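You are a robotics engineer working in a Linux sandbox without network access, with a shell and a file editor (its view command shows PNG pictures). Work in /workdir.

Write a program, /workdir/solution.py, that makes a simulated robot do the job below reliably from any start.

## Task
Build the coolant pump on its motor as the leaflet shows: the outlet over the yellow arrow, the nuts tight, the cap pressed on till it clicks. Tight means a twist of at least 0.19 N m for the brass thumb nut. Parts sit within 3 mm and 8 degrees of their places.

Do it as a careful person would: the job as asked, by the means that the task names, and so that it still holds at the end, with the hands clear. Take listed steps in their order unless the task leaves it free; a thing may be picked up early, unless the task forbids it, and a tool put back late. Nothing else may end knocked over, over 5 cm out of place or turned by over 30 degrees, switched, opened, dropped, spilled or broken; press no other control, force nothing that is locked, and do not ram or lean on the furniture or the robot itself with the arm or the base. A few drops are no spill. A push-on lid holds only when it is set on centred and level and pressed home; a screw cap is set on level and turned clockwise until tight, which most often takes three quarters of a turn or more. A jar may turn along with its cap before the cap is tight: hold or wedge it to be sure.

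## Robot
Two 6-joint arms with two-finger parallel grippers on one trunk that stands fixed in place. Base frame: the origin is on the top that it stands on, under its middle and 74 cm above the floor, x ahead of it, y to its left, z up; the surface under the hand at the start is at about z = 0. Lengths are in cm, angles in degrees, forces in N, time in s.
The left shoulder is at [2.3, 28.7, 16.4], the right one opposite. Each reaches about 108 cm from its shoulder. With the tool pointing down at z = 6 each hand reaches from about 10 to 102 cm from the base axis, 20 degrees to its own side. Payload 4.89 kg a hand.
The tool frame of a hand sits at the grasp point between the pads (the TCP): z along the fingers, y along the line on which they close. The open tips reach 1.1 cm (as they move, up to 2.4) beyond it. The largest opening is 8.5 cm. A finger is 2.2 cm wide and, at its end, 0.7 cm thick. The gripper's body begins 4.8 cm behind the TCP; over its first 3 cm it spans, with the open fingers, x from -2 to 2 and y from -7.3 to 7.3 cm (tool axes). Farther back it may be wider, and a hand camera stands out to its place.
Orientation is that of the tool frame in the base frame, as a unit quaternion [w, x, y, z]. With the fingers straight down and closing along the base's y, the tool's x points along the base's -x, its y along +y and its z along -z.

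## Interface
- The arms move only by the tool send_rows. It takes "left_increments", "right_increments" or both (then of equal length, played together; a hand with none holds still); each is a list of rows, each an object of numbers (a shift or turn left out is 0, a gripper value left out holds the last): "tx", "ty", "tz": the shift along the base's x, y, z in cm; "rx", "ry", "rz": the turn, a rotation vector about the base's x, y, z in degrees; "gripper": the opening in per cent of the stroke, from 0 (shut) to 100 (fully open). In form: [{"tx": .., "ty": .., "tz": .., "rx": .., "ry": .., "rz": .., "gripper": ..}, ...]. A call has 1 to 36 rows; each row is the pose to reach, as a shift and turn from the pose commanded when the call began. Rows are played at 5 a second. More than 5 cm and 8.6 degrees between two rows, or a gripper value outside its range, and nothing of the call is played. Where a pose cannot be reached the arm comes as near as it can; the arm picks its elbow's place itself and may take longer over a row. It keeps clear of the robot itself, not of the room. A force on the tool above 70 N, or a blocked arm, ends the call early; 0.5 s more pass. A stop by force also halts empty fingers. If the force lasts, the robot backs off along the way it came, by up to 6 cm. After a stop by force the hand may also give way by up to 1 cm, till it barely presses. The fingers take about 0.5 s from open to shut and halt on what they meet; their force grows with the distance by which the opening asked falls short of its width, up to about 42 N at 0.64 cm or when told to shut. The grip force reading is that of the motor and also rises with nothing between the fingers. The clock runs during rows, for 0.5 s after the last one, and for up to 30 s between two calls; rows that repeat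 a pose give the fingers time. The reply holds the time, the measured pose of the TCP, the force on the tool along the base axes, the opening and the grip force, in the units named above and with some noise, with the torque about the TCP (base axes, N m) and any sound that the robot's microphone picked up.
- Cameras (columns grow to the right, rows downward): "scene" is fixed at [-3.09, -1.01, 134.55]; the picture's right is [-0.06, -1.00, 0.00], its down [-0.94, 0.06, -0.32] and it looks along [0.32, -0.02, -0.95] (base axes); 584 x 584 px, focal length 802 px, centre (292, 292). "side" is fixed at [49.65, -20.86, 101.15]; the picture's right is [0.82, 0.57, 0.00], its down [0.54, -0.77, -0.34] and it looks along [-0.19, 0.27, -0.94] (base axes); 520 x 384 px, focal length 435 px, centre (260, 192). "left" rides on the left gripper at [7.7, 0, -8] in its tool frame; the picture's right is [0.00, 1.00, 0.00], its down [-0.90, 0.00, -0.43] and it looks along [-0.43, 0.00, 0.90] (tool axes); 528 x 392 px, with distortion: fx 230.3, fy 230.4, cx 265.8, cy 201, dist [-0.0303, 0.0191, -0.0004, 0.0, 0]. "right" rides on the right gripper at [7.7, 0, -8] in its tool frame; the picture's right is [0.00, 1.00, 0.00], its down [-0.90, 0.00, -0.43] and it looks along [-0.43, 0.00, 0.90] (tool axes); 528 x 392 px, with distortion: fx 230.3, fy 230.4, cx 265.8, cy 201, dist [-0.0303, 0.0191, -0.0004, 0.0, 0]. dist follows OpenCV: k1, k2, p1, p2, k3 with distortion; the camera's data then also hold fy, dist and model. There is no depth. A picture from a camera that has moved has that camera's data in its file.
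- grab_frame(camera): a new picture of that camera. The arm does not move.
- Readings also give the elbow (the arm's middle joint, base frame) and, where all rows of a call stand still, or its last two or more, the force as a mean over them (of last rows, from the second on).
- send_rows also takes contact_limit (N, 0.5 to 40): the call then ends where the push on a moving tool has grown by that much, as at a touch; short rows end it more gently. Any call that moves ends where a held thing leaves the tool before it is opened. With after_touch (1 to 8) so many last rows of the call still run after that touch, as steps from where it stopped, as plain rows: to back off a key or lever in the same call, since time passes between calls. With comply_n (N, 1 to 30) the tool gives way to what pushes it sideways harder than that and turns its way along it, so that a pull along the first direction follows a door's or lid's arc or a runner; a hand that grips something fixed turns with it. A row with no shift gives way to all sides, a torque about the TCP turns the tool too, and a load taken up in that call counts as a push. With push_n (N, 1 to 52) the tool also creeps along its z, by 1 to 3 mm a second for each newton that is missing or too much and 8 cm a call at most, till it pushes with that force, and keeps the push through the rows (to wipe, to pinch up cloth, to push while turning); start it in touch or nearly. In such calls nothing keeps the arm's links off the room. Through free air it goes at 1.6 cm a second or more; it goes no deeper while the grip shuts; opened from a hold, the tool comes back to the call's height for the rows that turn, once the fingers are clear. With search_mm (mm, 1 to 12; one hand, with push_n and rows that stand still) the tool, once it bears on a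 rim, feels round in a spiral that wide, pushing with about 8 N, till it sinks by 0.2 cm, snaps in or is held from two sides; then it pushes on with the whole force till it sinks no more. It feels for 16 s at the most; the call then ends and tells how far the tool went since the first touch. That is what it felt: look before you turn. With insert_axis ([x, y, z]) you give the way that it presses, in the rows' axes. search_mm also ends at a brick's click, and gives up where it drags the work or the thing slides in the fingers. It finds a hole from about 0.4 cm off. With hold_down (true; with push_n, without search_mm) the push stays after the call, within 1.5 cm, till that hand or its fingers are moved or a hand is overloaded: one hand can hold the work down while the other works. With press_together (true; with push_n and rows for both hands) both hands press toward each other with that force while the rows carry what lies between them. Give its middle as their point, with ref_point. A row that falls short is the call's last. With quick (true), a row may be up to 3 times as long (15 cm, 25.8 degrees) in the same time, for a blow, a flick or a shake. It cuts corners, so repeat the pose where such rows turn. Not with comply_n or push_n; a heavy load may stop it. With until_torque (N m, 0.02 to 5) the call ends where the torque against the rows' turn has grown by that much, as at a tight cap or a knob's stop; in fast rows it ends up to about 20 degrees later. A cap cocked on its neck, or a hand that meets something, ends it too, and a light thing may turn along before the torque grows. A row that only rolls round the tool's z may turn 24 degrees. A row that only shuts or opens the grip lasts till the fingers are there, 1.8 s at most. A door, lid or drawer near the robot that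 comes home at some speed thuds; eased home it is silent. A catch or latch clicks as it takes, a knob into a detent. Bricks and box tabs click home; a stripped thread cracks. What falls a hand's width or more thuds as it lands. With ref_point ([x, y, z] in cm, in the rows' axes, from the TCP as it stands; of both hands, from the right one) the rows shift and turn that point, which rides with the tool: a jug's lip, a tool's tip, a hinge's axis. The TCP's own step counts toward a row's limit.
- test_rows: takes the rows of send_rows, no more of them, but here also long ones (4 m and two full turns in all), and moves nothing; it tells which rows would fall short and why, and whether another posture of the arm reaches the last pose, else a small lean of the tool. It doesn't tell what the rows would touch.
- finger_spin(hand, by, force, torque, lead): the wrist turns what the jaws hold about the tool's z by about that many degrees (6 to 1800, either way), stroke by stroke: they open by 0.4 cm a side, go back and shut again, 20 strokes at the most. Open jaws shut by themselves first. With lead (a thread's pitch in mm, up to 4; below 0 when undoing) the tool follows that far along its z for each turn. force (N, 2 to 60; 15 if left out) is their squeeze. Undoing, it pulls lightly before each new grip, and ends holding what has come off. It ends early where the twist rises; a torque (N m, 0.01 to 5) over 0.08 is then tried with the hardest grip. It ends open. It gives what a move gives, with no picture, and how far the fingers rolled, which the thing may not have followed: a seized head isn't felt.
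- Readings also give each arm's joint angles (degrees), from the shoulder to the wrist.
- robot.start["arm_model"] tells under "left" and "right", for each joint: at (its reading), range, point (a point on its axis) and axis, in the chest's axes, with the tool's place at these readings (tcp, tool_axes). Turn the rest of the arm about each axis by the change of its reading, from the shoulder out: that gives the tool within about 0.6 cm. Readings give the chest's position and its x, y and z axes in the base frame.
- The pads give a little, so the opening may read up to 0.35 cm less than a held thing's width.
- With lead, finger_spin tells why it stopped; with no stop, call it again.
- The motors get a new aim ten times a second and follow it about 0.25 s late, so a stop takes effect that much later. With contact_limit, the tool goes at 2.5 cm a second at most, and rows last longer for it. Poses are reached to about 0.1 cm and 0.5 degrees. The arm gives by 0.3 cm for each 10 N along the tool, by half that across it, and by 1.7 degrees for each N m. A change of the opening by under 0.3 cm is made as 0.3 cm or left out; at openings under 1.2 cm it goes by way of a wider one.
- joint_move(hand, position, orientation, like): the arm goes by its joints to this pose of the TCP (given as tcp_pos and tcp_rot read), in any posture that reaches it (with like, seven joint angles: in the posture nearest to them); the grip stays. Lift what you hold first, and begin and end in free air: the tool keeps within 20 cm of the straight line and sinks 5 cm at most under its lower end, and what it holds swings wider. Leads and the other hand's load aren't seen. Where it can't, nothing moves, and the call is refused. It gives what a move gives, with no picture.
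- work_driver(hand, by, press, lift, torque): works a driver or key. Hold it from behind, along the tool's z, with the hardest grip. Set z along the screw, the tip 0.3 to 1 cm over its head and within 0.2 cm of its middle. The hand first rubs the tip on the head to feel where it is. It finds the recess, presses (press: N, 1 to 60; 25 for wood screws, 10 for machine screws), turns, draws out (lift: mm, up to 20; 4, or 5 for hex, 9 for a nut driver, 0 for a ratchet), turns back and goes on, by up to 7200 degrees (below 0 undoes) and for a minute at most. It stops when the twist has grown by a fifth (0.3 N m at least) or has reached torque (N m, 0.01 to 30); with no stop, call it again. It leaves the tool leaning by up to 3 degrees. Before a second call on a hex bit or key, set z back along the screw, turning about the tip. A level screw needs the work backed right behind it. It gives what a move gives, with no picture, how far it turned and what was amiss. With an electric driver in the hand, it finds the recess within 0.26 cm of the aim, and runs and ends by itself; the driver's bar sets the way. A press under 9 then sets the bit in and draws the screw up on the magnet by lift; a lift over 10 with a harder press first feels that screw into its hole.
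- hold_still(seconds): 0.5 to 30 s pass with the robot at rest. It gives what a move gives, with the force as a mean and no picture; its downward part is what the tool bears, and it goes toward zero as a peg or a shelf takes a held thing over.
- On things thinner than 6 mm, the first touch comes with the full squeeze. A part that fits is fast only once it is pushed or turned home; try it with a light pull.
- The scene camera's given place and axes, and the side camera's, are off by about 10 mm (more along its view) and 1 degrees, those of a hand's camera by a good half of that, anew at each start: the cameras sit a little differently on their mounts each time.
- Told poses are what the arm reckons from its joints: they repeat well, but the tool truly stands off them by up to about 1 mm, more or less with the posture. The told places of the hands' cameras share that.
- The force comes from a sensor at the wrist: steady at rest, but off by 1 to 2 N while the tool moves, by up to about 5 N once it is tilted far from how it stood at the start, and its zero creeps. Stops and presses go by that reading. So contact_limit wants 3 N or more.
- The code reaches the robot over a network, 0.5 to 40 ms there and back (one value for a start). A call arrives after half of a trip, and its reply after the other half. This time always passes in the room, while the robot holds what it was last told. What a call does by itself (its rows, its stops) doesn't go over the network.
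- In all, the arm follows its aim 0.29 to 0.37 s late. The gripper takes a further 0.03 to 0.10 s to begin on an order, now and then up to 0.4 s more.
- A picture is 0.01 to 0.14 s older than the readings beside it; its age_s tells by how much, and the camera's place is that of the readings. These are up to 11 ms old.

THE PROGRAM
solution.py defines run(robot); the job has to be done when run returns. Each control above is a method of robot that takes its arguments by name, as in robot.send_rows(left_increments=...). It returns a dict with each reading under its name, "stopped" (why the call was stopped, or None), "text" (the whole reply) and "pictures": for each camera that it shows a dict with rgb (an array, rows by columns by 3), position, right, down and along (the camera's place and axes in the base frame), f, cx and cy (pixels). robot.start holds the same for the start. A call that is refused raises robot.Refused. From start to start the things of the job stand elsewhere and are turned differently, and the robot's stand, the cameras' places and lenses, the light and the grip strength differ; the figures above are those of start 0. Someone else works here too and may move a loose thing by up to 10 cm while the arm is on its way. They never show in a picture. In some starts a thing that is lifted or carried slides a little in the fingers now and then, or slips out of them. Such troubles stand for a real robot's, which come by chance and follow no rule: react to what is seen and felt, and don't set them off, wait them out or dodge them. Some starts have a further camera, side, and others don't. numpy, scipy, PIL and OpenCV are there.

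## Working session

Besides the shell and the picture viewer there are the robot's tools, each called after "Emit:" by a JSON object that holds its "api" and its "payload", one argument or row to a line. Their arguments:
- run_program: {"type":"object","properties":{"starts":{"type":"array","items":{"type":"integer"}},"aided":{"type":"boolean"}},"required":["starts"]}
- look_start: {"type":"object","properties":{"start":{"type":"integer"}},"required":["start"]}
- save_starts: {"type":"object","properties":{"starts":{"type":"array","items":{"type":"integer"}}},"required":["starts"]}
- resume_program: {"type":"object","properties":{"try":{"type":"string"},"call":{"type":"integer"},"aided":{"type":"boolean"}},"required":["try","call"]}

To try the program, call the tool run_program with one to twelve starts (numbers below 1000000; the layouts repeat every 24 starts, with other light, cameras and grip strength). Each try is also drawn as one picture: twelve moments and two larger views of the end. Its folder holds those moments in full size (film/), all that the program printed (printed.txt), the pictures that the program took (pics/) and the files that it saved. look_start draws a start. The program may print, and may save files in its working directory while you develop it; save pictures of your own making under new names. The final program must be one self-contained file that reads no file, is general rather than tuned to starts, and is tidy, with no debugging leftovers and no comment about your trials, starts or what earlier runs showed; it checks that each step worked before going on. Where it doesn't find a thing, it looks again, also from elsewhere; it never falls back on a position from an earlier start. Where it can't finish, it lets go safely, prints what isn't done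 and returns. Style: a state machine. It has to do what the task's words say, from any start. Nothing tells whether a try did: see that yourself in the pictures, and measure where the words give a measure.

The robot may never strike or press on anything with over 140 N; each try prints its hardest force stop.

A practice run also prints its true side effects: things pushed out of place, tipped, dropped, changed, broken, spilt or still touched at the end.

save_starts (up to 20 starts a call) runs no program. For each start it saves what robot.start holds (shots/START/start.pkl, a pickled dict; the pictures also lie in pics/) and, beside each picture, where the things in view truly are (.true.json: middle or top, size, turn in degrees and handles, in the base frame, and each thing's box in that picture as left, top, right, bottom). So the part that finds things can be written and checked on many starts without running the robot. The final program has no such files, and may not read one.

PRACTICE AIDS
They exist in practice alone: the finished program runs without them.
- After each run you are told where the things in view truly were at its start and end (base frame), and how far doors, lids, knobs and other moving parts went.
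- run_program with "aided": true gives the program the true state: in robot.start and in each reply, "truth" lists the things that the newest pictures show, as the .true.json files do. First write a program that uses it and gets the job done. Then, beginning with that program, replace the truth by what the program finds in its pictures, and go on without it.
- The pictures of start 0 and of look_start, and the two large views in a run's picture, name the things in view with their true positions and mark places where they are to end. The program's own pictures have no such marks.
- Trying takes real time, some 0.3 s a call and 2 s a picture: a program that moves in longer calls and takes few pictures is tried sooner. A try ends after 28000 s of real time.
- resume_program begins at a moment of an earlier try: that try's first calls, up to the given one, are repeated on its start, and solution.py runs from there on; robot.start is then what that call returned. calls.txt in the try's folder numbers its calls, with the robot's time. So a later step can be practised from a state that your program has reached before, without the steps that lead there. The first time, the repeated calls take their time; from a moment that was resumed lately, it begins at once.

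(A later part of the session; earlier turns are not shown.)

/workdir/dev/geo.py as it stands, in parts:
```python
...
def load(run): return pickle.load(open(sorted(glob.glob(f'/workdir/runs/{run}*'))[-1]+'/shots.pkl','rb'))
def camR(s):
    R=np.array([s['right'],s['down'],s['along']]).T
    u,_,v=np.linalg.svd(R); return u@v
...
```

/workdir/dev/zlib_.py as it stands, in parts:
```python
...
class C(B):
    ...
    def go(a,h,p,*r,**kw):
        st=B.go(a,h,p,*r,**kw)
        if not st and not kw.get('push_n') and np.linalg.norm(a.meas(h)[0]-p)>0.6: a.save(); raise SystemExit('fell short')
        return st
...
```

View /workdir/tmp/o.png

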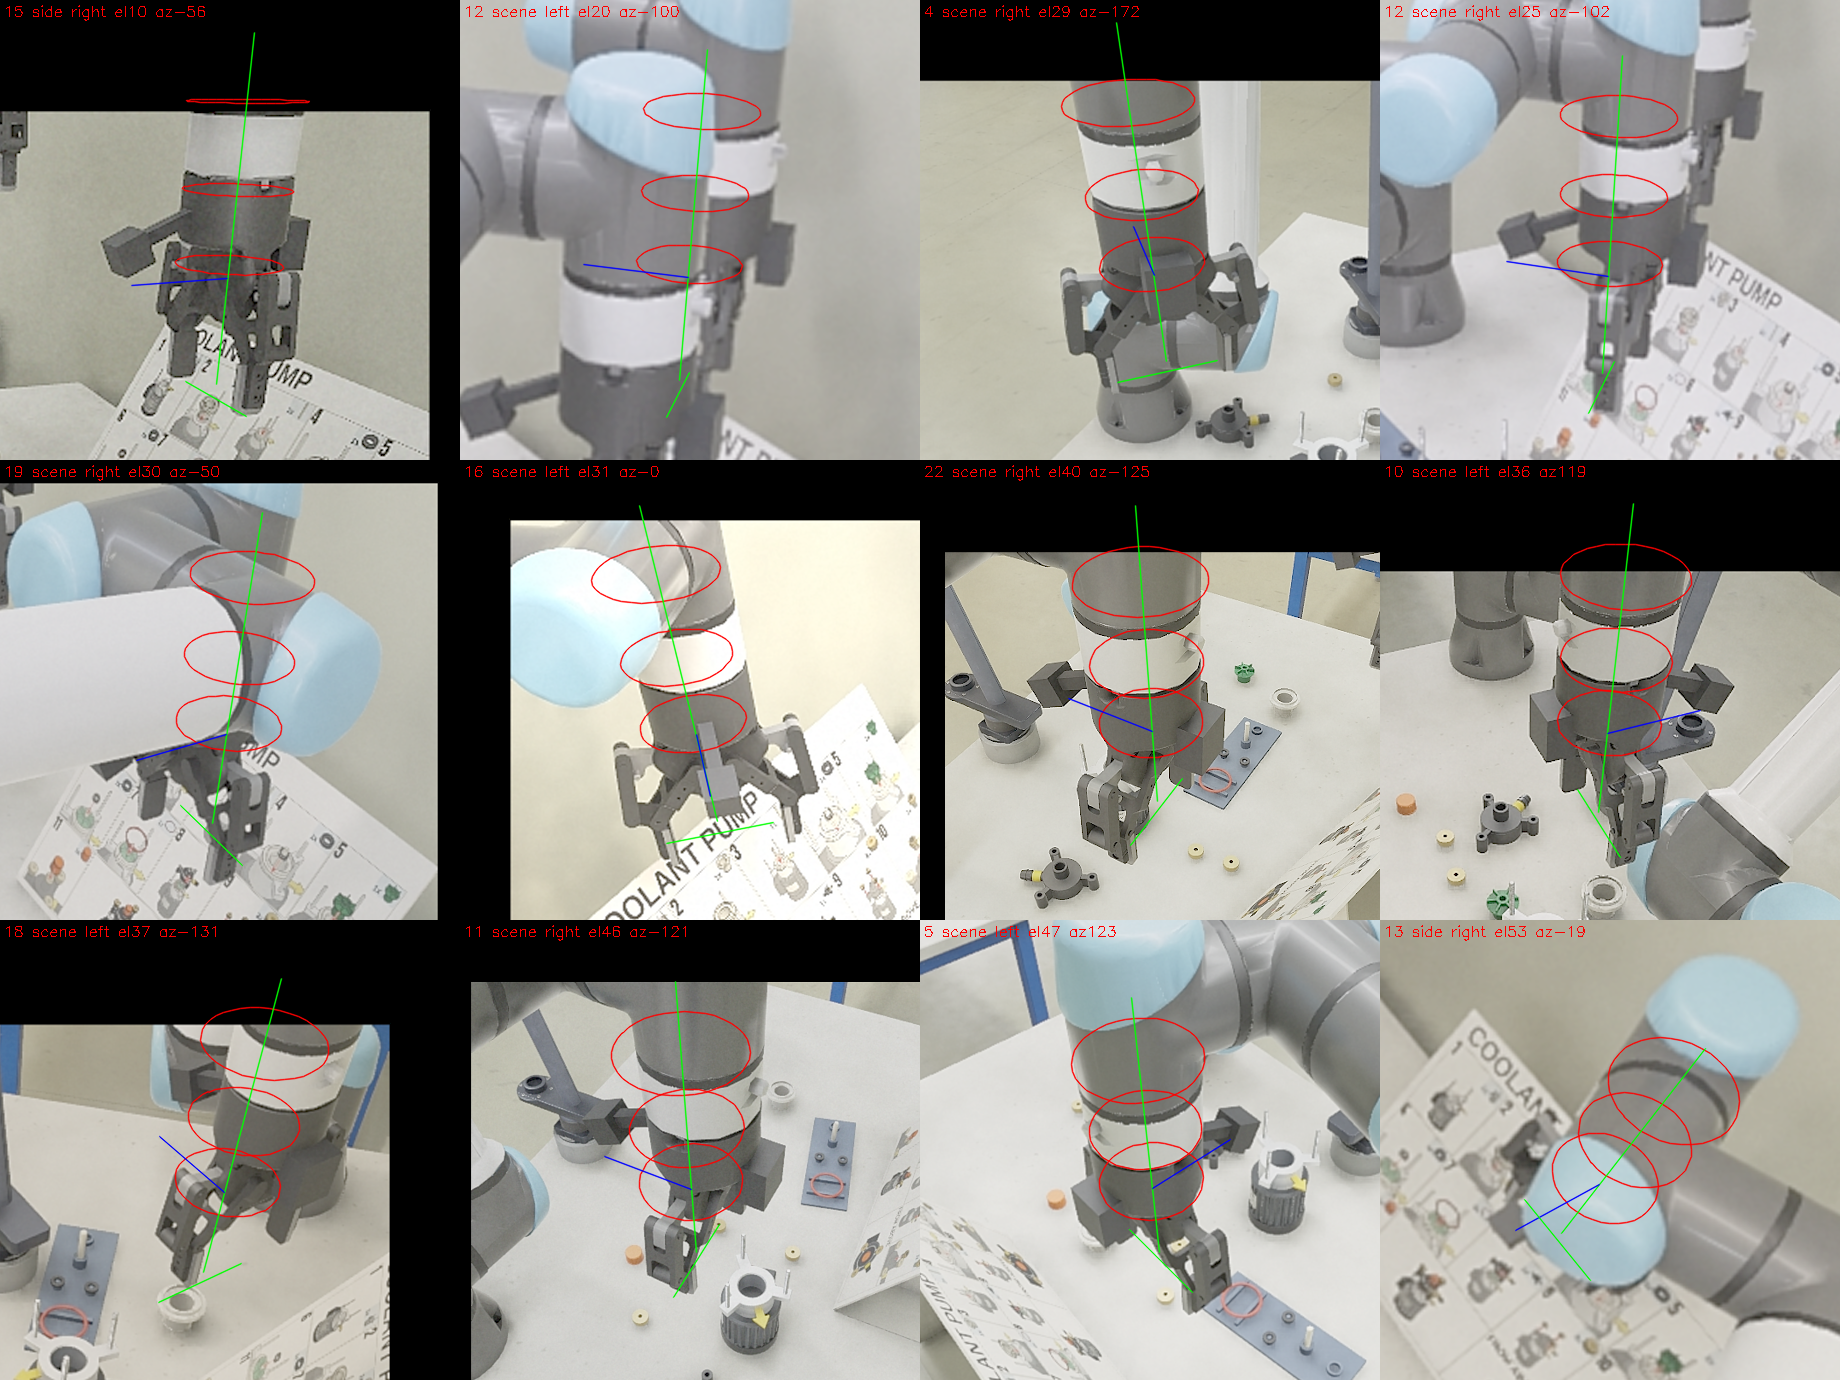

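```bash
cd /workdir; cat > dev/layouts.py <<'E'
import json,glob,numpy as np
SHORT={'pump motor':'motor','white rear casing':'rear','ceramic spindle':'spindle','carbon thrust ring':'ring','green impeller':'impeller','red casing seal':'seal','black front casing':'front','brass inlet strainer':'strainer','brass thumb nut':'nut','orange inlet cap':'cap','pump leaflet':'leaflet','pump parts board':'board'}
def layout(s):
    T={}
    for f in glob.glob(f'/workdir/shots/{s%24}/pics/*.true.json'):
        for t in json.load(open(f))['things']: T[(t['name'],tuple(t['centre']))]=t
    L=[(SHORT[t['name']],t['centre'][0],t['centre'][1],t['yaw']) for t in T.values()]
    if not any(l[0]=='board' for l in L):
        _,x,y,a=[l for l in L if l[0]=='seal'][0]; L.append(('board',round(x-7*np.cos(np.radians(a)),1),round(y-7*np.sin(np.radians(a)),1),a))
    return sorted(L)
if __name__=='__main__':
    for s in range(24):
        print(s,' '.join(f"{n[:4]}({x:.0f},{y:.0f}"+(f",{a:.0f})" if n in('motor','board','leaflet','front') else ')') for n,x,y,a in layout(s) if n not in('ring','seal','spindle')))
E
python3 dev/layouts.py
```

```text
0 boar(32,23,-68) cap(45,0) fron(20,-16,-163) impe(28,-2) leaf(68,1,-97) moto(44,-22,-116) nut(22,-29) nut(32,-22) nut(44,-6) rear(36,-9) stra(23,6)
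1 boar(41,34,-87) cap(40,2) fron(23,-18,113) impe(20,46) leaf(70,7,-94) moto(24,12,-93) nut(24,1) nut(32,20) nut(41,-21) rear(22,32) stra(51,22)
2 boar(33,26,-91) cap(20,-24) fron(38,-14,79) impe(23,29) leaf(62,6,-87) moto(19,9,-19) nut(14,-16) nut(32,4) nut(46,-30) rear(23,40) stra(46,24)
3 boar(36,39,-87) cap(34,-22) fron(10,-13,-166) impe(28,44) leaf(63,5,-93) moto(29,16,78) nut(29,5) nut(47,-14) nut(49,4) rear(8,28) stra(41,19)
4 boar(18,11,-29) cap(59,-35) fron(14,-29,56) impe(-5,11) leaf(55,2,-42) moto(34,-22,14) nut(9,-10) nut(45,-13) nut(50,-43) rear(22,-9) stra(30,-2)
5 boar(34,15,-82) cap(43,-24) fron(17,-17,91) impe(44,38) leaf(63,-3,-92) moto(19,-0,49) nut(29,-39) nut(35,-5) nut(42,1) rear(43,-13) stra(53,25)
6 boar(22,26,-90) cap(27,-24) fron(15,-23,18) impe(51,23) leaf(62,-6,-88) moto(21,-8,85) nut(30,-37) nut(34,-12) nut(35,-4) rear(39,45) stra(7,5)
7 boar(10,8,-50) cap(34,-7) fron(14,-29,114) impe(10,26) leaf(55,1,-47) moto(20,-10,170) nut(29,-2) nut(34,-20) nut(56,-23) rear(7,-14) stra(29,17)
8 boar(11,3,-45) cap(55,-39) fron(32,-35,-54) impe(8,19) leaf(48,-3,-55) moto(23,-15,177) nut(18,-25) nut(39,-22) nut(49,-53) rear(-4,-17) stra(8,-7)
9 boar(35,39,-90) cap(30,0) fron(18,-2,-71) impe(24,52) leaf(62,20,-91) moto(34,20,-179) nut(18,-14) nut(45,13) nut(48,8) rear(14,22) stra(43,43)
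10 boar(35,39,-90) cap(31,-10) fron(19,-2,-177) impe(25,13) leaf(61,27,-85) moto(24,26,88) nut(28,-2) nut(29,6) nut(45,1) rear(13,17) stra(41,24)
11 boar(43,16,-75) cap(22,-18) fron(44,-36,-105) impe(23,8) leaf(62,9,-87) moto(44,-20,-79) nut(29,-27) nut(31,-7) nut(44,-6) rear(28,26) stra(30,1)
12 boar(15,10,-44) cap(36,-0) fron(28,-41,16) impe(17,-25) leaf(51,7,-43) moto(30,-10,-31) nut(44,-42) nut(44,-17) nut(50,-19) rear(12,-15) stra(31,4)
13 boar(30,32,-91) cap(37,-28) fron(23,-14,29) impe(18,32) leaf(62,-2,-91) moto(22,12,-32) nut(36,0) nut(38,6) nut(46,8) rear(44,29) stra(35,17)
14 boar(27,12,-102) cap(27,-44) fron(18,-32,148) impe(28,-20) leaf(63,-25,-80) moto(7,-15,146) nut(35,-15) nut(36,-36) nut(36,-3) rear(43,-30) stra(40,23)
15 boar(37,13,-81) cap(35,-22) fron(41,-9,33) impe(21,29) leaf(63,-11,-86) moto(17,4,85) nut(30,-5) nut(45,-23) nut(48,10) rear(18,-8) stra(55,33)
16 boar(16,6,-44) cap(51,-21) fron(35,-24,-120) impe(14,-6) leaf(52,3,-45) moto(26,-9,39) nut(36,-36) nut(38,-7) nut(65,-21) rear(9,-12) stra(27,9)
17 boar(13,6,-36) cap(46,-16) fron(39,-28,7) impe(21,21) leaf(51,10,-34) moto(30,-16,133) nut(27,-6) nut(32,-44) nut(56,-30) rear(-6,-8) stra(34,-3)
18 boar(9,6,-44) cap(36,-35) fron(8,-20,139) impe(-3,-10) leaf(49,1,-47) moto(27,-8,-132) nut(32,-19) nut(48,-30) nut(53,-37) rear(19,14) stra(12,-12)
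19 boar(37,19,-82) cap(49,-17) fron(26,-26,69) impe(9,12) leaf(64,-12,-89) moto(22,2,62) nut(41,-16) nut(46,-44) nut(50,-23) rear(52,25) stra(45,-8)
20 boar(46,31,-133) cap(9,-4) fron(8,17,38) impe(46,49) leaf(53,0,-142) moto(30,15,-135) nut(14,10) nut(21,-7) nut(26,-1) rear(39,39) stra(39,10)
21 boar(42,20,-90) cap(28,-5) fron(15,2,90) impe(18,24) leaf(68,0,-96) moto(20,-32,-131) nut(33,6) nut(34,-9) nut(36,-27) rear(42,-10) stra(27,28)
22 boar(38,16,-93) cap(42,-34) fron(26,-20,172) impe(28,38) leaf(65,-1,-106) moto(27,-4,11) nut(29,-32) nut(41,-5) nut(47,-5) rear(40,33) stra(29,12)
23 boar(10,5,-44) cap(40,-36) fron(31,-29,44) impe(20,8) leaf(49,5,-38) moto(11,-15,80) nut(25,-11) nut(37,-18) nut(43,-28) rear(-7,-9) stra(28,-15)
```

```bash
cd /workdir; cat > solution.py <<'E'
import sys,re; sys.path.insert(0,'/workdir/dev')
from zlib_ import *
def run(robot):
    a=C(robot); L='left'
    a.go('right',[35,-50,68],ori(0)); a.go('right',[45,-50,60],ori(0))
    a.go(L,[25,15,35],ori(0),grip=35)
    first=True
    for yaw in (0,-90,90):
      a.go(L,[25,15,35],ori(yaw/2)); a.go(L,[25,15,35],ori(yaw))
      p0=a.cmd[L][0]
      for z in (3.8,12,20,30):
        out=[]
        for x in (-12,-8,-4,0,3,6,8,10,12,14):
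            P=[(x,17,35),(x,17,z)]+[(x,17-.5*i,z) for i in range(1,35)]
            r=robot.test_rows(left_increments=[dict(zip(('tx','ty','tz'),map(float,np.array(p)-p0))) for p in P])
            if first: print(r['text']); first=False
            m=re.search(r'row[s]? (\d+)',r['text'])
            out.append((x,None if 'every row' in r['text'] else (P[int(m.group(1))-1][1] if m else r['text'])))
            if x in(0,6): print('     ',r['text'][:400])
        print('yaw',yaw,'z',z,out)
      a.go(L,[25,15,35],ori(yaw/2)); a.go(L,[25,15,35],ori(0))
E
```

```text
(no output)
```

Emit:
{"api": "run_program", "payload": {
  "starts": [0],
  "aided": true
}}

```text
start 0: the program ran to its end; ended at 26 s after 135 calls; force stops 0; side effects: none; picture: runs/021_start0/film.png
truly, at the start (base frame, cm): pump motor middle [44.3, -22.5, 8.9], turned -116.0 degrees; white rear casing middle [36.2, -8.8, 2.1], turned -138.0 degrees; ceramic spindle middle [30.8, 26.5, 3.4], turned -68.0 degrees; carbon thrust ring middle [30.6, 21.6, 1.7], turned -68.0 degrees; carbon thrust ring middle [34.5, 23.2, 1.7], turned -68.0 degrees; green impeller middle [27.5, -1.5, 1.5], turned 87.0 degrees; red casing seal middle [34.9, 16.3, 1.6], turned -68.0 degrees; black front casing middle [20.2, -16.2, 2.3], turned -163.0 degrees; brass inlet strainer middle [23.0, 5.8, 1.1], turned -51.0 degrees; brass thumb nut middle [44.5, -6.0, 0.8], turned -74.0 degrees; brass thumb nut middle [31.7, -21.7, 0.8], turned 28.0 degrees; brass thumb nut middle [21.8, -29.4, 0.8], turned -66.0 degrees; orange inlet cap middle [44.9, 0.2, 0.9], turned -149.0 degrees; pump leaflet middle [67.5, 0.9, 13.3], turned -97.0 degrees; pump parts board middle [32.3, 22.8, 1.1],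 turned -68.0 degrees
truly, at the end (base frame, cm): pump motor middle [44.3, -22.5, 8.9], turned -116.0 degrees; white rear casing middle [36.2, -8.8, 2.1], turned -138.0 degrees; ceramic spindle middle [30.8, 26.5, 3.4], turned -68.0 degrees; carbon thrust ring middle [30.6, 21.6, 1.7], turned -68.0 degrees; carbon thrust ring middle [34.5, 23.2, 1.7], turned -68.0 degrees; green impeller middle [27.5, -1.5, 1.5], turned 87.0 degrees; red casing seal middle [34.9, 16.3, 1.6], turned -68.0 degrees; black front casing middle [20.2, -16.2, 2.3], turned -163.0 degrees; brass inlet strainer middle [23.0, 5.8, 1.1], turned -51.0 degrees; brass thumb nut middle [44.5, -6.0, 0.8], turned -74.0 degrees; brass thumb nut middle [31.7, -21.7, 0.8], turned 28.0 degrees; brass thumb nut middle [21.8, -29.4, 0.8], turned -66.0 degrees; orange inlet cap middle [44.9, 0.2, 0.9], turned -149.0 degrees; pump parts board middle [32.3, 22.8, 1.1], turned -68.0 degrees
15.02, 35.0] want [25.0, 15.0, 35.0] F [-0.2, 0.5, -0.6] T [-0.08, -0.02, 0.0] w 2.97 0.0
go left t 20.1 stop None [25.0, 15.02, 34.99] want [25.0, 15.0, 35.0] F [-0.2, 0.1, 0.0] T [-0.01, -0.03, 0.0] w 2.97 0.0
go left t 21.9 stop None [24.98, 15.02, 35.01] want [25.0, 15.0, 35.0] F [0.0, 0.7, -0.5] T [-0.1, 0.0, 0.01] w 2.97 0.0
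      left hand would fall short: row 14, 15, 16, 17, 18, 19, 20, 21, 22, 23, 24, 25, 26, 27, 28, 29, 30, 31, 32, 33, 34, 35, 36 (row 14: the arm would meet the robot's body; short by 0.7 cm and 0.0 degrees; no clear posture reaches the last pose from here)
      left hand would fall short: row 27, 28, 29, 30, 31, 32, 33, 34, 35, 36 (row 27: the arm would meet the robot's body; short by 0.6 cm and 0.0 degrees; no clear posture reaches the last pose from here)
yaw 90 z 3.8 [(-12, 17), (-8, 17), (-4, 10.5), (0, 11.0), (3, 6.0), (6, 4.5), (8, 3.5), (10, None), (12, None), (14, None)]
      left hand would fall short: row 16, 17, 18, 19, 20, 21, 22, 23, 24, 25, 26, 27, 28, 29, 30, 31, 32, 33, 34, 35, 36 (row 16: the arm would meet the robot's body; short by 0.5 cm and 0.0 degrees; no clear posture reaches the last pose from here)
      left hand would fall short: row 32, 33, 34, 35, 36 (row 32: the arm would meet the robot's body; short by 0.4 cm and 0.0 degrees; no clear posture reaches the last pose from here; it does with the tool turned by [-11.0, 11.0, 0.0] degrees about the base axes)
yaw 90 z 12 [(-12, 17), (-8, 17), (-4, 11.0), (0, 10.0), (3, 3.0), (6, 2.0), (8, None), (10, None), (12, None), (14, None)]
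      left hand would fall short: row 30, 31, 32, 33, 34, 35, 36 (row 30: the arm would meet the robot's body; short by 0.4 cm and 0.0 degrees; no clear posture reaches the last pose from here)
      every row is in reach
yaw 90 z 20 [(-12, 17), (-8, 17), (-4, 11.0), (0, 3.0), (3, 2.5), (6, None), (8, None), (10, None), (12, None), (14, None)]
      left hand would fall short: row 30, 31, 32, 33, 34, 35, 36 (row 30: the arm would meet the robot's body; short by 0.4 cm and 0.0 degrees; no clear posture reaches the last pose from here)
      every row is in reach
yaw 90 z 30 [(-12, 17), (-8, 17), (-4, 9.5), (0, 3.0), (3, None), (6, None), (8, None), (10, None), (12, None), (14, None)]
go left t 24.1 stop None [24.97, 15.02, 34.99] want [25.0, 15.0, 35.0] F [0.4, 0.2, -0.5] T [-0.02, 0.07, 0.02] w 2.97 0.0
go left t 26.0 stop None [24.96, 15.01, 35.06] want [25.0, 15.0, 35.0] F [-0.2, 0.7, -0.1] T [-0.09, -0.03, 0.0] w 2.97 0.1
```

```bash
cd /workdir; grep -E "^yaw" runs/021_start0/printed.txt; grep -E "would" runs/021_start0/printed.txt | sed 's/.*(row/(row/' | cut -c1-200 | head -30
```

```text
yaw 0 z 3.8 [(-12, None), (-8, 4.5), (-4, 7.0), (0, 8.5), (3, 8.0), (6, 4.0), (8, 2.5), (10, 2.0), (12, None), (14, None)]
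yaw 0 z 12 [(-12, 2.5), (-8, 5.0), (-4, 8.0), (0, 8.0), (3, 4.0), (6, 2.5), (8, 2.0), (10, None), (12, None), (14, None)]
yaw 0 z 20 [(-12, 4.5), (-8, 5.5), (-4, 8.0), (0, 5.0), (3, 2.5), (6, 2.0), (8, None), (10, None), (12, None), (14, None)]
yaw 0 z 30 [(-12, 5.0), (-8, 8.0), (-4, 7.5), (0, 2.5), (3, 2.5), (6, None), (8, None), (10, None), (12, None), (14, None)]
yaw -90 z 3.8 [(-12, None), (-8, 4.5), (-4, 6.5), (0, 7.0), (3, 6.0), (6, 4.5), (8, 3.0), (10, None), (12, None), (14, None)]
yaw -90 z 12 [(-12, 2.5), (-8, 5.0), (-4, 7.0), (0, 6.5), (3, 3.0), (6, 2.0), (8, None), (10, None), (12, None), (14, None)]
yaw -90 z 20 [(-12, 4.5), (-8, 6.5), (-4, 7.0), (0, 3.0), (3, 2.5), (6, None), (8, None), (10, None), (12, None), (14, None)]
yaw -90 z 30 [(-12, 5.0), (-8, 7.0), (-4, 6.5), (0, 3.0), (3, None), (6, None), (8, None), (10, None), (12, None), (14, None)]
yaw 90 z 3.8 [(-12, 17), (-8, 17), (-4, 10.5), (0, 11.0), (3, 6.0), (6, 4.5), (8, 3.5), (10, None), (12, None), (14, None)]
yaw 90 z 12 [(-12, 17), (-8, 17), (-4, 11.0), (0, 10.0), (3, 3.0), (6, 2.0), (8, None), (10, None), (12, None), (14, None)]
yaw 90 z 20 [(-12, 17), (-8, 17), (-4, 11.0), (0, 3.0), (3, 2.5), (6, None), (8, None), (10, None), (12, None), (14, None)]
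yaw 90 z 30 [(-12, 17), (-8, 17), (-4, 9.5), (0, 3.0), (3, None), (6, None), (8, None), (10, None), (12, None), (14, None)]
(row 19: the arm would meet the robot's body; short by 0.7 cm and 0.0 degrees; no clear posture reaches the last pose from here)
(row 28: the arm would meet the robot's body; short by 0.4 cm and 0.0 degrees; no clear posture reaches the last pose from here)
(row 20: the arm would meet the robot's body; short by 0.3 cm and 0.0 degrees; no clear posture reaches the last pose from here)
(row 31: the arm would meet the robot's body; short by 0.7 cm and 0.0 degrees; no clear posture reaches the last pose from here; it does with the tool turned by [0.0, 15.0, 0.0] degrees about the base
(row 26: the arm would meet the robot's body; short by 0.5 cm and 0.0 degrees; no clear posture reaches the last pose from here)
(row 32: the arm would meet the robot's body; short by 0.7 cm and 0.0 degrees; no clear posture reaches the last pose from here; it does with the tool turned by [-11.0, 11.0, 0.0] degrees about the ba
(row 31: the arm would meet the robot's body; short by 0.7 cm and 0.0 degrees; no clear posture reaches the last pose from here; it does with the tool turned by [-30.0, 0.0, 0.0] degrees about the bas
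(row 22: the arm would meet the robot's body; short by 0.3 cm and 0.0 degrees; no clear posture reaches the last pose from here)
(row 27: the arm would meet the robot's body; short by 0.6 cm and 0.0 degrees; no clear posture reaches the last pose from here)
(row 23: the arm would meet the robot's body; short by 0.6 cm and 0.0 degrees; no clear posture reaches the last pose from here)
(row 32: the arm would meet the robot's body; short by 0.4 cm and 0.0 degrees; no clear posture reaches the last pose from here; it does with the tool turned by [0.0, 15.0, 0.0] degrees about the base
(row 30: the arm would meet the robot's body; short by 0.4 cm and 0.0 degrees; no clear posture reaches the last pose from here)
(row 30: the arm would meet the robot's body; short by 0.4 cm and 0.0 degrees; no clear posture reaches the last pose from here)
(row 14: the arm would meet the robot's body; short by 0.7 cm and 0.0 degrees; no clear posture reaches the last pose from here)
(row 27: the arm would meet the robot's body; short by 0.6 cm and 0.0 degrees; no clear posture reaches the last pose from here)
(row 16: the arm would meet the robot's body; short by 0.5 cm and 0.0 degrees; no clear posture reaches the last pose from here)
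(row 32: the arm would meet the robot's body; short by 0.4 cm and 0.0 degrees; no clear posture reaches the last pose from here; it does with the tool turned by [-11.0, 11.0, 0.0] degrees about the ba
(row 30: the arm would meet the robot's body; short by 0.4 cm and 0.0 degrees; no clear posture reaches the last pose from here)
(row 30: the arm would meet the robot's body; short by 0.4 cm and 0.0 degrees; no clear posture reaches the last pose from here)
```

```bash
mkdir -p /workdir/src; cd /workdir/src; cat > a_geometry.py <<'E'
"""Builds the coolant pump on its motor, in the order of the leaflet.

The hand cameras survey the table and are calibrated on those pictures. Every part is
measured again just before it is gripped, in the fingers, and where it has been put. One hand
holds the motor while the other tightens the nuts. Lengths are in cm, angles in degrees.
"""
import itertools
from dataclasses import dataclass, field, replace

import cv2
import numpy as np
from scipy import ndimage
from scipy.optimize import least_squares
from scipy.sparse.csgraph import dijkstra
from scipy.spatial import ConvexHull
from scipy.spatial.transform import Rotation


class Setback(Exception):
    """A step did not work; the state machine decides how to go on."""


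class Lost(Setback):
    """A part is not where it was taken to be."""


# ---------------------------------------------------------------- geometry

UP = np.array([0., 0., 1.])
norm = np.linalg.norm


def turn(axis, angle):
    return Rotation.from_euler(axis, angle, degrees=True).as_matrix()


def spin(vector):
    return Rotation.from_rotvec(vector, degrees=True).as_matrix()


def between(start, end):
    """Rotation vector that takes one orientation to another."""
    return Rotation.from_matrix(end @ start.T).as_rotvec(degrees=True)


def polar(radius, angle, z=0.):
    return np.array([radius * np.cos(np.radians(angle)), radius * np.sin(np.radians(angle)), z])


def heading(vector):
    return np.degrees(np.arctan2(vector[1], vector[0]))


def at_height(point, z):
    return np.array([point[0], point[1], z])


def pointing(yaw, pitch=0.):
    """Tool orientation: fingers down, pitched toward yaw, closing across that direction."""
    return turn('z', yaw) @ turn('y', -pitch) @ np.diag([-1., 1., -1.])


def corners(xs, ys, zs):
    return np.array(list(itertools.product(xs, ys, zs)), float)


def drum(centre, radius, low, high):
    return np.array([at_height(centre, z) + polar(radius * 1.02, a)
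                     for a in range(0, 360, 24) for z in (low, high)])


class Solid:
    """Convex hull of some points, held as the planes that bound it."""
    BEVELS = np.array([d for d in itertools.product((-1., 0., 1.), repeat=3) if any(d)])

    def __init__(self, points):
        self.points = np.asarray(points, float)
        normals = np.vstack([ConvexHull(self.points).equations[:, :3], self.BEVELS])
        normals = np.unique((normals / norm(normals, axis=1, keepdims=True)).round(4), axis=0)
        self.normals, self.offsets = normals.T, (self.points @ normals.T).max(0)
        self.low, self.high = self.points.min(0), self.points.max(0)

    def distance(self, points):
        """A lower bound of the distance of each point."""
        result = np.maximum(self.low - points, points - self.high).max(-1)
        near = result < 12
        result[near] = (points[near] @ self.normals - self.offsets).max(-1)
        return result

    def hides(self, points, eye):
        """Which points are inside it or behind it, seen from the eye."""
        start, end = points @ self.normals - self.offsets, eye @ self.normals - self.offsets
        share = start / np.where(start == end, 1e-9, start - end)
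        enter = np.where(start > 0, np.where(end > 0, 2., share), 0.).max(-1)
        leave = np.where((end > 0) & (start <= 0), share, 1.).min(-1)
        return enter < leave


# ---------------------------------------------------------------- the robot's shape

STROKE = 8.5
POST = [Solid(drum((0, 0), 5.3, 0, 5.2)),
        Solid(corners((-6, 7.9), (-2.6, 2.6), (7.3, 10.2))),
        Solid(drum((-9, 0), 3.6, 7.3, 11.5)),
        Solid(np.vstack([corners((-3, 2.6), (-2, 2), (5,)), corners((-24, -17), (-2, 2), (110,))]))]


def finger_reach(width):
    """How far the finger tips stand beyond the TCP at an opening."""
    return np.sqrt(5.7 ** 2 - (width / 2 - 0.6) ** 2) - 3.27


def hand_balls(width):
    """Gripper and camera as balls (x, y, z, radius) in the tool frame."""
    tip, half = finger_reach(width), width / 2
    balls = [(0, 0, -6.8, 2.6), (0, 0, -11, 4.1), (0, 0, -15, 4.1), (0, 0, -19.5, 4.3),
             (8.3, 0, -9.5, 2.1), (-4, 0, -10.5, 2.6)]
    for side in (-1, 1):
        balls += [(x, side * (half + 0.4), tip - back, 0.7) for x in (-0.55, 0.55)
                  for back in (0.65, 2)]
        balls += [(0, side * (half + 1.1), tip - 3.9, 1.5), (0, side * (half + 2.6), tip - 5.6, 1.7),
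                  (0, side * (4.9 + 0.1 * width), -7.5, 1.7)]
    return np.array(balls, float)


class Arm:
    """Kinematics of one arm in its elbow-up posture; side is +1 for left, -1 for right."""
    LOW = np.array([-160, -85, 12, -55, 15, -168])
    HIGH = np.array([160, 105, 158, 260, 165, 168])

    def __init__(self, side, base):
        self.side, self.base = side, base

    def chain(self, joints):
        """Link points, TCP and tool axes for rows of joint angles."""
        j1, j2, j3, j4, j5, j6 = np.radians(np.atleast_2d(joints)).T[..., None]
        out = np.hstack([np.cos(j1), -self.side * np.sin(j1), 0 * j1])
        across = self.side * np.cross(out, UP)

        def slope(angle):
            return np.sin(angle) * out + np.cos(angle) * UP

        bend = j2 + j3 - j4 + np.pi / 2
        shoulder = self.base + 13.8 * across
        elbow = shoulder + 42.5 * slope(j2)
        wrist1 = elbow - 13.1 * across + 39.2 * slope(j2 + j3)
        wrist2 = wrist1 + 12.7 * across
        wrist3 = wrist2 + 10 * slope(bend)
        z = np.cos(j5) * across + np.sin(j5) * slope(bend + np.pi / 2)
        x = -np.cos(j6) * slope(bend) + self.side * np.sin(j6) * np.cross(z, slope(bend))
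        links = [(self.base + 0 * out, shoulder + 1.5 * across, 6.2, 3), (shoulder, elbow, 5.6, 9),
                 (elbow + 1.5 * across, elbow - 11 * across, 6., 3),
                 (elbow - 13.1 * across, wrist1, 4.5, 9), (wrist1 - 2 * across, wrist2, 4.5, 4),
                 (wrist2 - 2 * slope(bend), wrist3, 4.4, 3), (wrist3 - 2 * z, wrist3, 4.4, 1)]
        return links, wrist3 + 24.2 * z, np.stack([x, np.cross(z, x), z], -1)

    def pose(self, joints):
        _, pos, rot = self.chain(joints)
        return pos[0], rot[0]

    def solve(self, pos, rot):
        """Joint angles for a pose of the TCP, or None."""
        z = rot[:, 2]
        wrist = pos - 24.2 * z - self.base
        if norm(wrist[:2]) < 16.5:
            return None
        yaw = np.arctan2(wrist[1], wrist[0]) + self.side * np.arcsin(13.4 / norm(wrist[:2]))
        out = np.array([np.cos(yaw), np.sin(yaw), 0])
        bend = np.arctan2(-z[2], z @ out)
        link = np.sin(bend) * out + np.cos(bend) * UP
        reach, rise = (wrist - 10 * link) @ out, (wrist - 10 * link)[2]
        cosine = (reach ** 2 + rise ** 2 - 42.5 ** 2 - 39.2 ** 2) / (2 * 42.5 * 39.2)
        if abs(cosine) > 1:
            return None
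        j3 = np.arccos(cosine)
        j2 = np.arctan2(reach, rise) - np.arctan2(39.2 * np.sin(j3), 42.5 + 39.2 * cosine)
        j5 = np.arccos(np.clip(self.side * np.cross(out, UP) @ z, -1, 1))
        j6 = np.arctan2(self.side * np.cross(link, rot[:, 0]) @ z, -link @ rot[:, 0])
        joints = np.degrees([-self.side * yaw, j2, j3, j2 + j3 - bend + np.pi / 2, j5, j6])
        return joints if np.all((joints >= self.LOW) & (joints <= self.HIGH)) else None

    def balls(self, joints, tool):
        """Centres and radii of the balls that cover the arm, from the shoulder to the tool."""
        links, pos, rot = self.chain(joints)
        centres = [a[:, None] + (b - a)[:, None] * np.linspace(0, 1, n)[:, None]
                   for a, b, _, n in links]
        centres.append(pos[:, None] + tool[:, :3] @ rot.transpose(0, 2, 1))
        radii = [np.full(n, radius) for _, _, radius, n in links] + [tool[:, 3]]
        return np.concatenate(centres, 1), np.concatenate(radii)


UPPER_ARM, FOREARM, WRIST = slice(0, 12), slice(15, 22), slice(24, None)
HAND = slice(32, None)


def gaps(centres, radii, others, other_radii):
    """Least gap between two sets of balls, for each posture."""
    squares = ((centres ** 2).sum(-1)[..., None] + (others ** 2).sum(-1)[:, None]
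               - 2 * centres @ others.transpose(0, 2, 1))
    return (np.sqrt(np.maximum(squares, 0)) - radii[:, None] - other_radii).min((1, 2))
E
cd /workdir; cat > tmp/a.py <<'E'
import pickle,sys
exec(open('src/a_geometry.py').read())
for s in (0,3,7):
    st=pickle.load(open(f'shots/{s}/start.pkl','rb'))
    for h,side in(('left',1),('right',-1)):
        base=np.array(st['chest position'])+np.array(st['arm_model'][h]['point'][0])
        arm=Arm(side,base); q=np.delete(st[h+'_joint angles'],2)
        p,R=arm.pose(q); w=st[h+'_tcp_rot']; R0=Rotation.from_quat([*w[1:],w[0]]).as_matrix()
        print(base,(p-st[h+'_tcp_pos']).round(2),between(R,R0).round(2),(arm.solve(p,R)-q).round(3))
rng=np.random.default_rng(0); bad=0
for i in range(2000):
    arm=Arm(rng.choice([-1,1]),np.array([6,42,16.4])); q=rng.uniform([-60,-20,60,60,40,-160],[100,50,120,120,140,160]); r=arm.solve(*arm.pose(q))
    if r is None or abs(r-q).max()>1e-6: bad+=1
print(bad); c,r=arm.balls(q,hand_balls(3)); print(c.shape,r)
E
python3 tmp/a.py
```

```text
[ 5.99 42.02 16.4 ] [ 0.    0.05 -0.03] [ 0.  -0.  -0.1] [0. 0. 0. 0. 0. 0.]
[  5.99 -41.98  16.4 ] [-0.02 -0.01  0.08] [0.   0.11 0.1 ] [-0. -0.  0. -0.  0.  0.]
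[ 6.   42.02 16.4 ] [0.04 0.01 0.09] [-0.04  0.09  0.  ] [ 0.  0. -0. -0.  0. -0.]
[  6.   -41.98  16.4 ] [ 0.05 -0.   -0.08] [ 0.04  0.03 -0.  ] [-0.  0.  0.  0.  0. -0.]
[ 6.   41.99 16.39] [0.04 0.02 0.01] [ 0.    0.   -0.11] [-0.  0.  0.  0.  0. -0.]
[  6.   -42.01  16.39] [ 0.05 -0.02 -0.02] [-0.    0.    0.01] [-0. -0.  0. -0.  0. -0.]
10
(1, 52, 3) [6.2 6.2 6.2 5.6 5.6 5.6 5.6 5.6 5.6 5.6 5.6 5.6 6.  6.  6.  4.5 4.5 4.5
 4.5 4.5 4.5 4.5 4.5 4.5 4.5 4.5 4.5 4.5 4.4 4.4 4.4 4.4 2.6 4.1 4.1 4.3
 2.1 2.6 0.7 0.7 0.7 0.7 1.5 1.7 1.7 0.7 0.7 0.7 0.7 1.5 1.7 1.7]
```

```bash
cd /workdir; cat runs/0*/printed.txt | grep -oE "stop [^N][^[]*" | sed 's/[0-9.]\+/#/g' | sort | uniq -c | sort -rn | head; cat runs/0*/printed.txt | grep -vE "^(go|grip|rows|push|still|    \[|yaw|x=|   off)" | sed 's/[0-9.-]\+/#/g' | cut -c1-400 | sort | uniq -c | sort -rn | head -40
```

```text
     17 stop stopped in row # (left hand): the force on the tool changed by as much as was asked; the commanded pose now lies on the row's line, as far along as the tool got 
      7 stop stopped in row # (right hand): the force on the tool changed by as much as was asked; the commanded pose now lies on the row's line, as far along as the tool got 
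      5 stop stopped in row # (left hand): the held thing left the tool; the commanded pose is now the measured one 
      1 stop stopped in row # (right hand): the force on the tool passed its limit at # N (the readings are from after the stop) (hand on the other arm); the commanded pose is now the measured one 
      1 stop stopped in row # (left hand): the torque grew by the amount asked; the commanded pose is now the measured one 
      1 stop stopped in row # (left hand): the force on the tool passed its limit at # N (the readings are from after the stop); the commanded pose is now the measured one 
      1 stop stopped in row # (left hand): the arm was blocked (arm near the other arm); the commanded pose is now the measured one 
    136   j# # real # []
     81 left joints allow a turn about the tool's z of: [#, #]
     69   j# # real #
     23 {'name': 'brass thumb nut', 'centre': [#, #, #], 'size': [#, #, #], 'yaw': #, 'tilt': #, 'foot_top_z': [#, #]}
     17 {'name': 'pump motor', 'centre': [#, #, #], 'size': [#, #, #], 'yaw': #, 'tilt': #, 'foot_top_z': [#, #]}
     16 left joints allow a turn about the tool's z of: [#, #] | stops so far: #, the hardest at # N
     16 
     15 [{'name': 'red casing seal', 'centre': [#, #, #], 'size': [#, #, #], 'yaw': #, 'tilt': #, 'foot_top_z': [#, #]}]
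     12 left joints allow a turn about the tool's z of: [#, #] | stops so far: #
     11       off [ # # #]
      8 right joints allow a turn about the tool's z of: [#, #]
      7 right joints allow a turn about the tool's z of: [#, #] | stopped in row # (right hand): the force on the tool changed by as much as was asked; the commanded pose now lies on the row's line, as far along as the tool got
      7 move left # real # None [] [#, #, #] [#, #, #]
      7 hold right t # stop None [#, #, #] want None F [#, #, #] T [#, #, #] w # #
      6 shot # ['stopped', 'text', 'taken', 'truth', 'pictures']
      5       every row is in reach
      4 left # [ #  #  # #  # #] # left hand would fall short: row #, #, #, #, #, #, # (row #: the arm would meet the other arm; short by # cm and # degrees; no clear posture reaches the last pose from here)
      4   wait # err [#  #  #] rot [#  #    #  ] F [#, #, #]
      4       off [# # #]
      4       left hand would fall short: row #, #, #, #, #, #, # (row #: the arm would meet the robot's body; short by # cm and # degrees; no clear posture reaches the last pose from here)
      3 time_s: #
      3 step y # err [# #  #] rot [#  #    #  ] F [#, #, #]
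      3 step x # err [# #  #] rot [#  #    #  ] F [#, #, #]
      3 step x # err [#  #  #] rot [#  #    #  ] F [#, #, #]
      3 spin left t # stop None [#, #, #] want None F [#, #, #] T [#, #, #] w # #
      3 right_tcp_rot: [#, #, #, #]
      3 right_tcp_pos: [#, #, #]
      3 right_joint angles: [#, #, #, #, #, #, #]
      3 right_gripper_width: #
      3 right_grasp_force: #
      3 right_ft_torque: [#, #, #]
      3 right_ft_force: [#, #, #]
      3 right_elbow: [#, #, #]
      3 refused row # steps farther than a row can; nothing moved
      3 left_tcp_rot: [#, #, #, #]
      3 left_tcp_pos: [#, #, #]
      3 left_joint angles: [#, #, #, #, #, #, #]
      3 left_gripper_width: #
      3 left_grasp_force: #
      3 left_ft_torque: [#, #, #]
```

```bash
cd /workdir; grep -B2 -H "stop stopped.*held thing" runs/0*/printed.txt | cut -c1-330 | head -30; grep -h -i "sound\|click\|thud" runs/0*/printed.txt | cut -c1-300 | head
```

```text
runs/006_start0/printed.txt-grip left t 37.3 stop None [20.22, -16.15, 6.99] want None F [0.4, 1.5, 4.3] T [-0.07, 0.1, 0.01] w 0.0 31.9
runs/006_start0/printed.txt-left joints allow a turn about the tool's z of: [230.0, -10.0] | stops so far: 1, the hardest at 103 N
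runs/006_start0/printed.txt:go left t 38.2 stop stopped in row 3 (left hand): the held thing left the tool; the commanded pose is now the measured one [20.2, -16.15, 9.12] want [20.22, -16.15, 9.99] F [0.1, 0.6, -0.8] T [-0.09, 0.04, -0.01] w 0.0 31.1
--
runs/015_start0/printed.txt-rows left t 274.0 stop None [47.47, -25.02, 19.44] want None F [4.6, -1.8, 1.4] T [-0.05, -0.02, -0.08] w 3.23 1.6
runs/015_start0/printed.txt-  j7 153.7 real 33.1 []
runs/015_start0/printed.txt:rows left t 276.7 stop stopped in row 7 (left hand): the held thing left the tool; the commanded pose is now the measured one [47.2, -24.94, 19.31] want None F [-3.5, 1.5, -1.5] T [0.0, 0.16, 0.07] w 0.0 30.5
--
runs/015_start0/printed.txt-grip left t 349.8 stop None [43.29, -18.51, 19.09] want None F [0.7, 1.0, -0.1] T [0.01, 0.08, 0.01] w 0.0 31.4
runs/015_start0/printed.txt-left joints allow a turn about the tool's z of: [100.0, -240.0] | stops so far: 1
runs/015_start0/printed.txt:rows left t 350.8 stop stopped in row 2 (left hand): the held thing left the tool; the commanded pose is now the measured one [43.33, -18.51, 19.1] want None F [1.8, 1.0, 0.2] T [-0.06, 0.06, 0.03] w 0.0 34.3
--
runs/015_start0/printed.txt-go left t 440.7 stop None [37.84, -23.25, 18.02] want [39.92, -25.43, 23.0] F [5.3, 4.6, 13.6] T [0.04, -0.32, 0.01] w 3.4 6.1
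runs/015_start0/printed.txt-go left t 441.7 stop stopped in row 1 (left hand): the force on the tool passed its limit at 83 N (the readings are from after the stop); the commanded pose is now the measured one [38.37, -23.05, 17.8] want [39.92, -25.43, 19.15] F [4.4, 4.8, 5.9] T [-0.02, -0.02, -0.04] w 3.37 4.0
runs/015_start0/printed.txt:grip left t 443.4 stop stopped in row 1 (left hand): the held thing left the tool; the commanded pose is now the measured one [38.46, -23.37, 18.31] want None F [3.8, -1.5, 1.4] T [-0.14, -0.02, -0.05] w 0.0 31.7
--
runs/016_start0/printed.txt-x=43.263(0.009) y=-18.163(0.009) | med 0.268 81
runs/016_start0/printed.txt-   off tool [-0.176 -0.184 -0.001]
runs/016_start0/printed.txt:rows left t 189.5 stop stopped in row 3 (left hand): the held thing left the tool; the commanded pose is now the measured one [43.22, -18.39, 20.57] want None F [0.1, 0.1, 0.4] T [-0.03, 0.03, 0.01] w 0.0 33.2
```

```bash
cd /workdir; cat > tmp/a.py <<'E'
import pickle,sys
sys.path.insert(0,'dev')
from geo import load,camR
exec(open('src/a_geometry.py').read())
np.set_printoptions(suppress=True,precision=3,linewidth=160)
for run in('005','011','017'):
  S=load(run)
  for h in('left','right'):
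    D=[];Q=[]
    for s in S:
        if s['cam']!=h: continue
        st=s['state']; w=st[h+'_tcp_rot']; R=Rotation.from_quat([*w[1:],w[0]]).as_matrix()
        D.append((np.array(s['position'])-st[h+'_tcp_pos'])@R); Q.append(Rotation.from_matrix(R.T@camR(s)).as_euler('xyz',degrees=True))
    if D: print(run,h,len(D),np.mean(D,0),np.std(D,0),np.mean(Q,0),np.std(Q,0))
print({k:v for k,v in S[0].items() if k not in('rgb','state','truth')})
for s in range(24):
    st=pickle.load(open(f'shots/{s}/start.pkl','rb')); o=[]
    for h in('left','right'):
        v=st['pictures'][h]; w=st[h+'_tcp_rot']; R=Rotation.from_quat([*w[1:],w[0]]).as_matrix()
        o+=[(np.array(v['position'])-st[h+'_tcp_pos'])@R,Rotation.from_matrix(R.T@camR(v)).as_euler('xyz',degrees=True).round(1),st[h+'_joint angles'][0],np.round(st[h+'_tcp_pos'])]
    print(s,*o,v['f'],v['cx'])
E
python3 tmp/a.py
```

```text
005 left 12 [ 7.669 -0.015 -7.916] [0.03  0.03  0.017] [-25.482  -0.073  89.96 ] [0.031 0.037 0.033]
005 right 22 [ 7.683  0.009 -7.973] [0.019 0.019 0.017] [-25.483  -0.042  89.936] [0.053 0.053 0.047]
011 left 8 [ 7.708 -0.001 -7.993] [0.004 0.005 0.004] [-25.54   -0.075  89.911] [0.029 0.044 0.016]
017 left 23 [ 7.689 -0.009 -8.011] [0.008 0.009 0.008] [-25.407  -0.003  89.932] [0.061 0.055 0.045]
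{'position': array([ 37.111, -27.209,  30.983]), 'right': array([-0.562,  0.827,  0.001]), 'down': array([0.746, 0.506, 0.433]), 'along': array([ 0.358,  0.244, -0.901]), 'f': 230.3, 'cx': 265.8, 'cy': 201.0, 'fy': 230.4, 'dist': array([-0.03 ,  0.019, -0.   ,  0.   ,  0.   ]), 'model': 'radial', 'age_s': 0.04, 'tag': 'front', 'cam': 'left', 'R': array([[-0.827, -0.562,  0.002],
       [-0.562,  0.827,  0.003],
       [-0.004,  0.001, -1.   ]]), 'tcp': array([ 43.5 , -22.86,  23.01]), 'w': 3.23, 'lab': array([[[159.001, 164.168, 156.955],
        [158.511, 164.106, 156.343],
        [159.703, 164.619, 157.68 ],
        ...,
        [171.915, 176.809, 168.869],
        [171.274, 175.633, 167.382],
        [171.046, 175.711, 167.047]],

       [[159.619, 164.619, 157.429],
        [159.179, 164.095, 156.487],
        [159.703, 164.073, 157.703],
        ...,
        [171.893, 176.786, 168.714],
        [171.726, 176.547, 167.916],
        [171.252, 175.527, 167.275]],

       [[159.274, 164.   , 156.978],
        [159.736, 164.   , 157.022],
        [159.251, 163.905, 157.859],
        ...,
        [171.107, 176.   , 168.073],
        [171.179, 176.084, 167.916],
        [171.725, 176.023, 167.893]],

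       ...,

       [[135.299, 141.298, 124.192],
        [136.119, 142.62 , 124.929],
        [137.763, 143.133, 126.038],
        ...,
        [ 79.954,  84.134,  71.859],
        [ 80.108,  84.917,  71.906],
        [ 80.107,  85.083,  71.298]],

       [[134.512, 139.893, 123.344],
        [135.309, 141.214, 123.679],
        [136.799, 142.714, 125.631],
        ...,
        [ 81.954,  86.156,  73.049],
        [ 82.774,  87.667,  73.774],
        [ 83.404,  88.916,  73.724]],

       [[135.619, 141.285, 124.574],
        [135.81 , 141.169, 124.642],
        [136.085, 142.   , 125.062],
        ...,
        [ 82.808,  87.533,  73.724],
        [ 83.701,  87.998,  74.595],
        [ 83.952,  88.333,  74.166]]], shape=(392, 528, 3), dtype=float32)}
0 [ 7.65 -0.04 -7.93] [-25.5  -0.1  89.9] 15.7 [54. 14. 31.] [ 7.706  0.04  -7.995] [-25.5  -0.1  90. ] -3.7 [ 58. -32.  32.] 230.3 265.8
1 [ 7.68  -0.046 -7.94 ] [-25.5   0.   90. ] -41.0 [47. 60. 32.] [ 7.716  0.01  -7.985] [-25.6  -0.   90. ] 41.7 [39.  5. 32.] 230.3 265.8
2 [ 7.75  0.03 -7.92] [-25.5  -0.   90. ] 10.9 [53. 19. 32.] [ 7.69  -0.014 -7.96 ] [-25.5  -0.1  90. ] 6.0 [ 51. -24.  38.] 230.3 265.8
3 [ 7.62  0.05 -7.95] [-25.4   0.1  90. ] -25.9 [43. 45. 35.] [ 7.686  0.03  -7.955] [-25.5   0.1  90. ] 26.4 [56. -2. 34.] 230.3 265.8
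4 [ 7.67 -0.01 -7.92] [-25.5  -0.1  90. ] 33.2 [56. -7. 31.] [ 7.684  0.025 -8.005] [-25.5  -0.1  90.1] -20.8 [ 45. -43.  39.] 230.3 265.8
5 [ 7.66 -0.02 -7.95] [-25.5   0.1  90.1] 13.1 [53. 17. 37.] [ 7.72  0.01 -7.96] [-25.5   0.1  90. ] -3.1 [ 55. -31.  37.] 230.3 265.8
6 [ 7.776  0.054 -7.885] [-25.5  -0.   90. ] 8.1 [52. 22. 36.] [ 7.72  0.03 -8.  ] [-25.5  -0.1  90. ] 7.1 [ 51. -23.  37.] 230.3 265.8
7 [ 7.63  -0.025 -7.91 ] [-25.5   0.   90. ] 25.5 [56.  3. 32.] [ 7.67   0.005 -8.   ] [-25.5  -0.   90. ] -3.3 [ 47. -31.  38.] 230.3 265.8
8 [ 7.73  -0.081 -7.92 ] [-25.5   0.1  89.9] 34.9 [47. -3. 39.] [ 7.69  0.   -7.99] [-25.4  -0.   90. ] -40.9 [ 50. -62.  39.] 230.3 265.8
9 [ 7.7    0.025 -7.92 ] [-25.5   0.1  90. ] -73.0 [31. 78. 37.] [ 7.62   0.006 -7.75 ] [-25.6   0.   90. ] 39.4 [39.  2. 33.] 230.3 265.8
10 [ 7.71 -0.04 -7.93] [-25.5  -0.   90. ] -9.6 [23. 31. 34.] [ 7.68 -0.03 -7.95] [-25.4   0.   90. ] 40.6 [39.  4. 37.] 230.3 265.8
11 [ 7.67  0.05 -7.9 ] [-25.5  -0.1  90. ] 22.6 [56.  7. 37.] [ 7.698  0.016 -7.971] [-25.5  -0.1  90.1] -7.5 [ 45. -34.  39.] 230.3 265.8
12 [ 7.726 -0.04  -7.895] [-25.5  -0.   90. ] 20.2 [46. 13. 32.] [ 7.67  -0.016 -7.97 ] [-25.4   0.   90. ] 0.4 [ 48. -28.  37.] 230.3 265.8
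13 [ 7.73 -0.01 -7.95] [-25.4  -0.   89.9] -16.2 [48. 40. 39.] [ 7.674 -0.02  -7.975] [-25.4   0.   89.9] 23.9 [56. -5. 31.] 230.3 265.8
14 [ 7.64 -0.03 -7.96] [-25.5  -0.   90. ] 28.9 [56. -1. 32.] [ 7.674  0.    -7.985] [-25.5  -0.1  90. ] -36.7 [ 49. -57.  36.] 230.3 265.8
15 [ 7.72 -0.03 -7.91] [-25.5   0.   90. ] 5.1 [50. 25. 40.] [ 7.69 -0.01 -7.97] [-25.5   0.1  90. ] 8.6 [ 52. -22.  30.] 230.3 265.8
16 [ 7.73 -0.04 -7.93] [-25.6   0.   89.9] 25.2 [47.  8. 29.] [ 7.71 -0.02 -8.01] [-25.6   0.1  89.9] -13.7 [ 59. -41.  33.] 230.3 265.8
17 [ 7.74 -0.03 -7.91] [-25.5   0.1  90. ] 28.9 [56. -1. 36.] [ 7.68 -0.04 -7.94] [-25.5   0.   90. ] 0.4 [ 65. -28.  27.] 230.3 265.8
18 [ 7.69  0.   -7.91] [-25.4   0.1  90. ] 40.3 [39. -3. 36.] [ 7.68  0.02 -7.97] [-25.4   0.1  90. ] -31.6 [ 56. -57.  37.] 230.3 265.8
19 [ 7.66  0.03 -7.95] [-25.5  -0.1  90. ] 12.7 [53. 18. 34.] [ 7.69  0.03 -8.  ] [-25.5  -0.1  90. ] 6.6 [ 51. -23.  29.] 230.3 265.8
20 [ 7.66 -0.01 -7.94] [-25.5  -0.1  89.9] -30.0 [45. 49. 30.] [ 7.68  0.   -7.99] [-25.5  -0.1  89.9] 32.2 [47. -0. 33.] 230.3 265.8
21 [ 7.63 -0.02 -7.93] [-25.5  -0.   89.9] 18.9 [55. 11. 31.] [ 7.78  0.01 -7.92] [-25.6  -0.   89.9] -4.8 [ 46. -32.  34.] 230.3 265.8
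22 [ 7.66   0.041 -7.95 ] [-25.4   0.   90. ] 11.0 [57. 18. 30.] [ 7.69  0.01 -8.  ] [-25.5   0.1  89.9] 2.1 [ 49. -27.  38.] 230.3 265.8
23 [ 7.766 -0.014 -7.925] [-25.6  -0.   90. ] 36.0 [47. -5. 29.] [ 7.818 -0.02  -7.941] [-25.5  -0.   89.9] 0.4 [ 65. -28.  29.] 230.3 265.8
```

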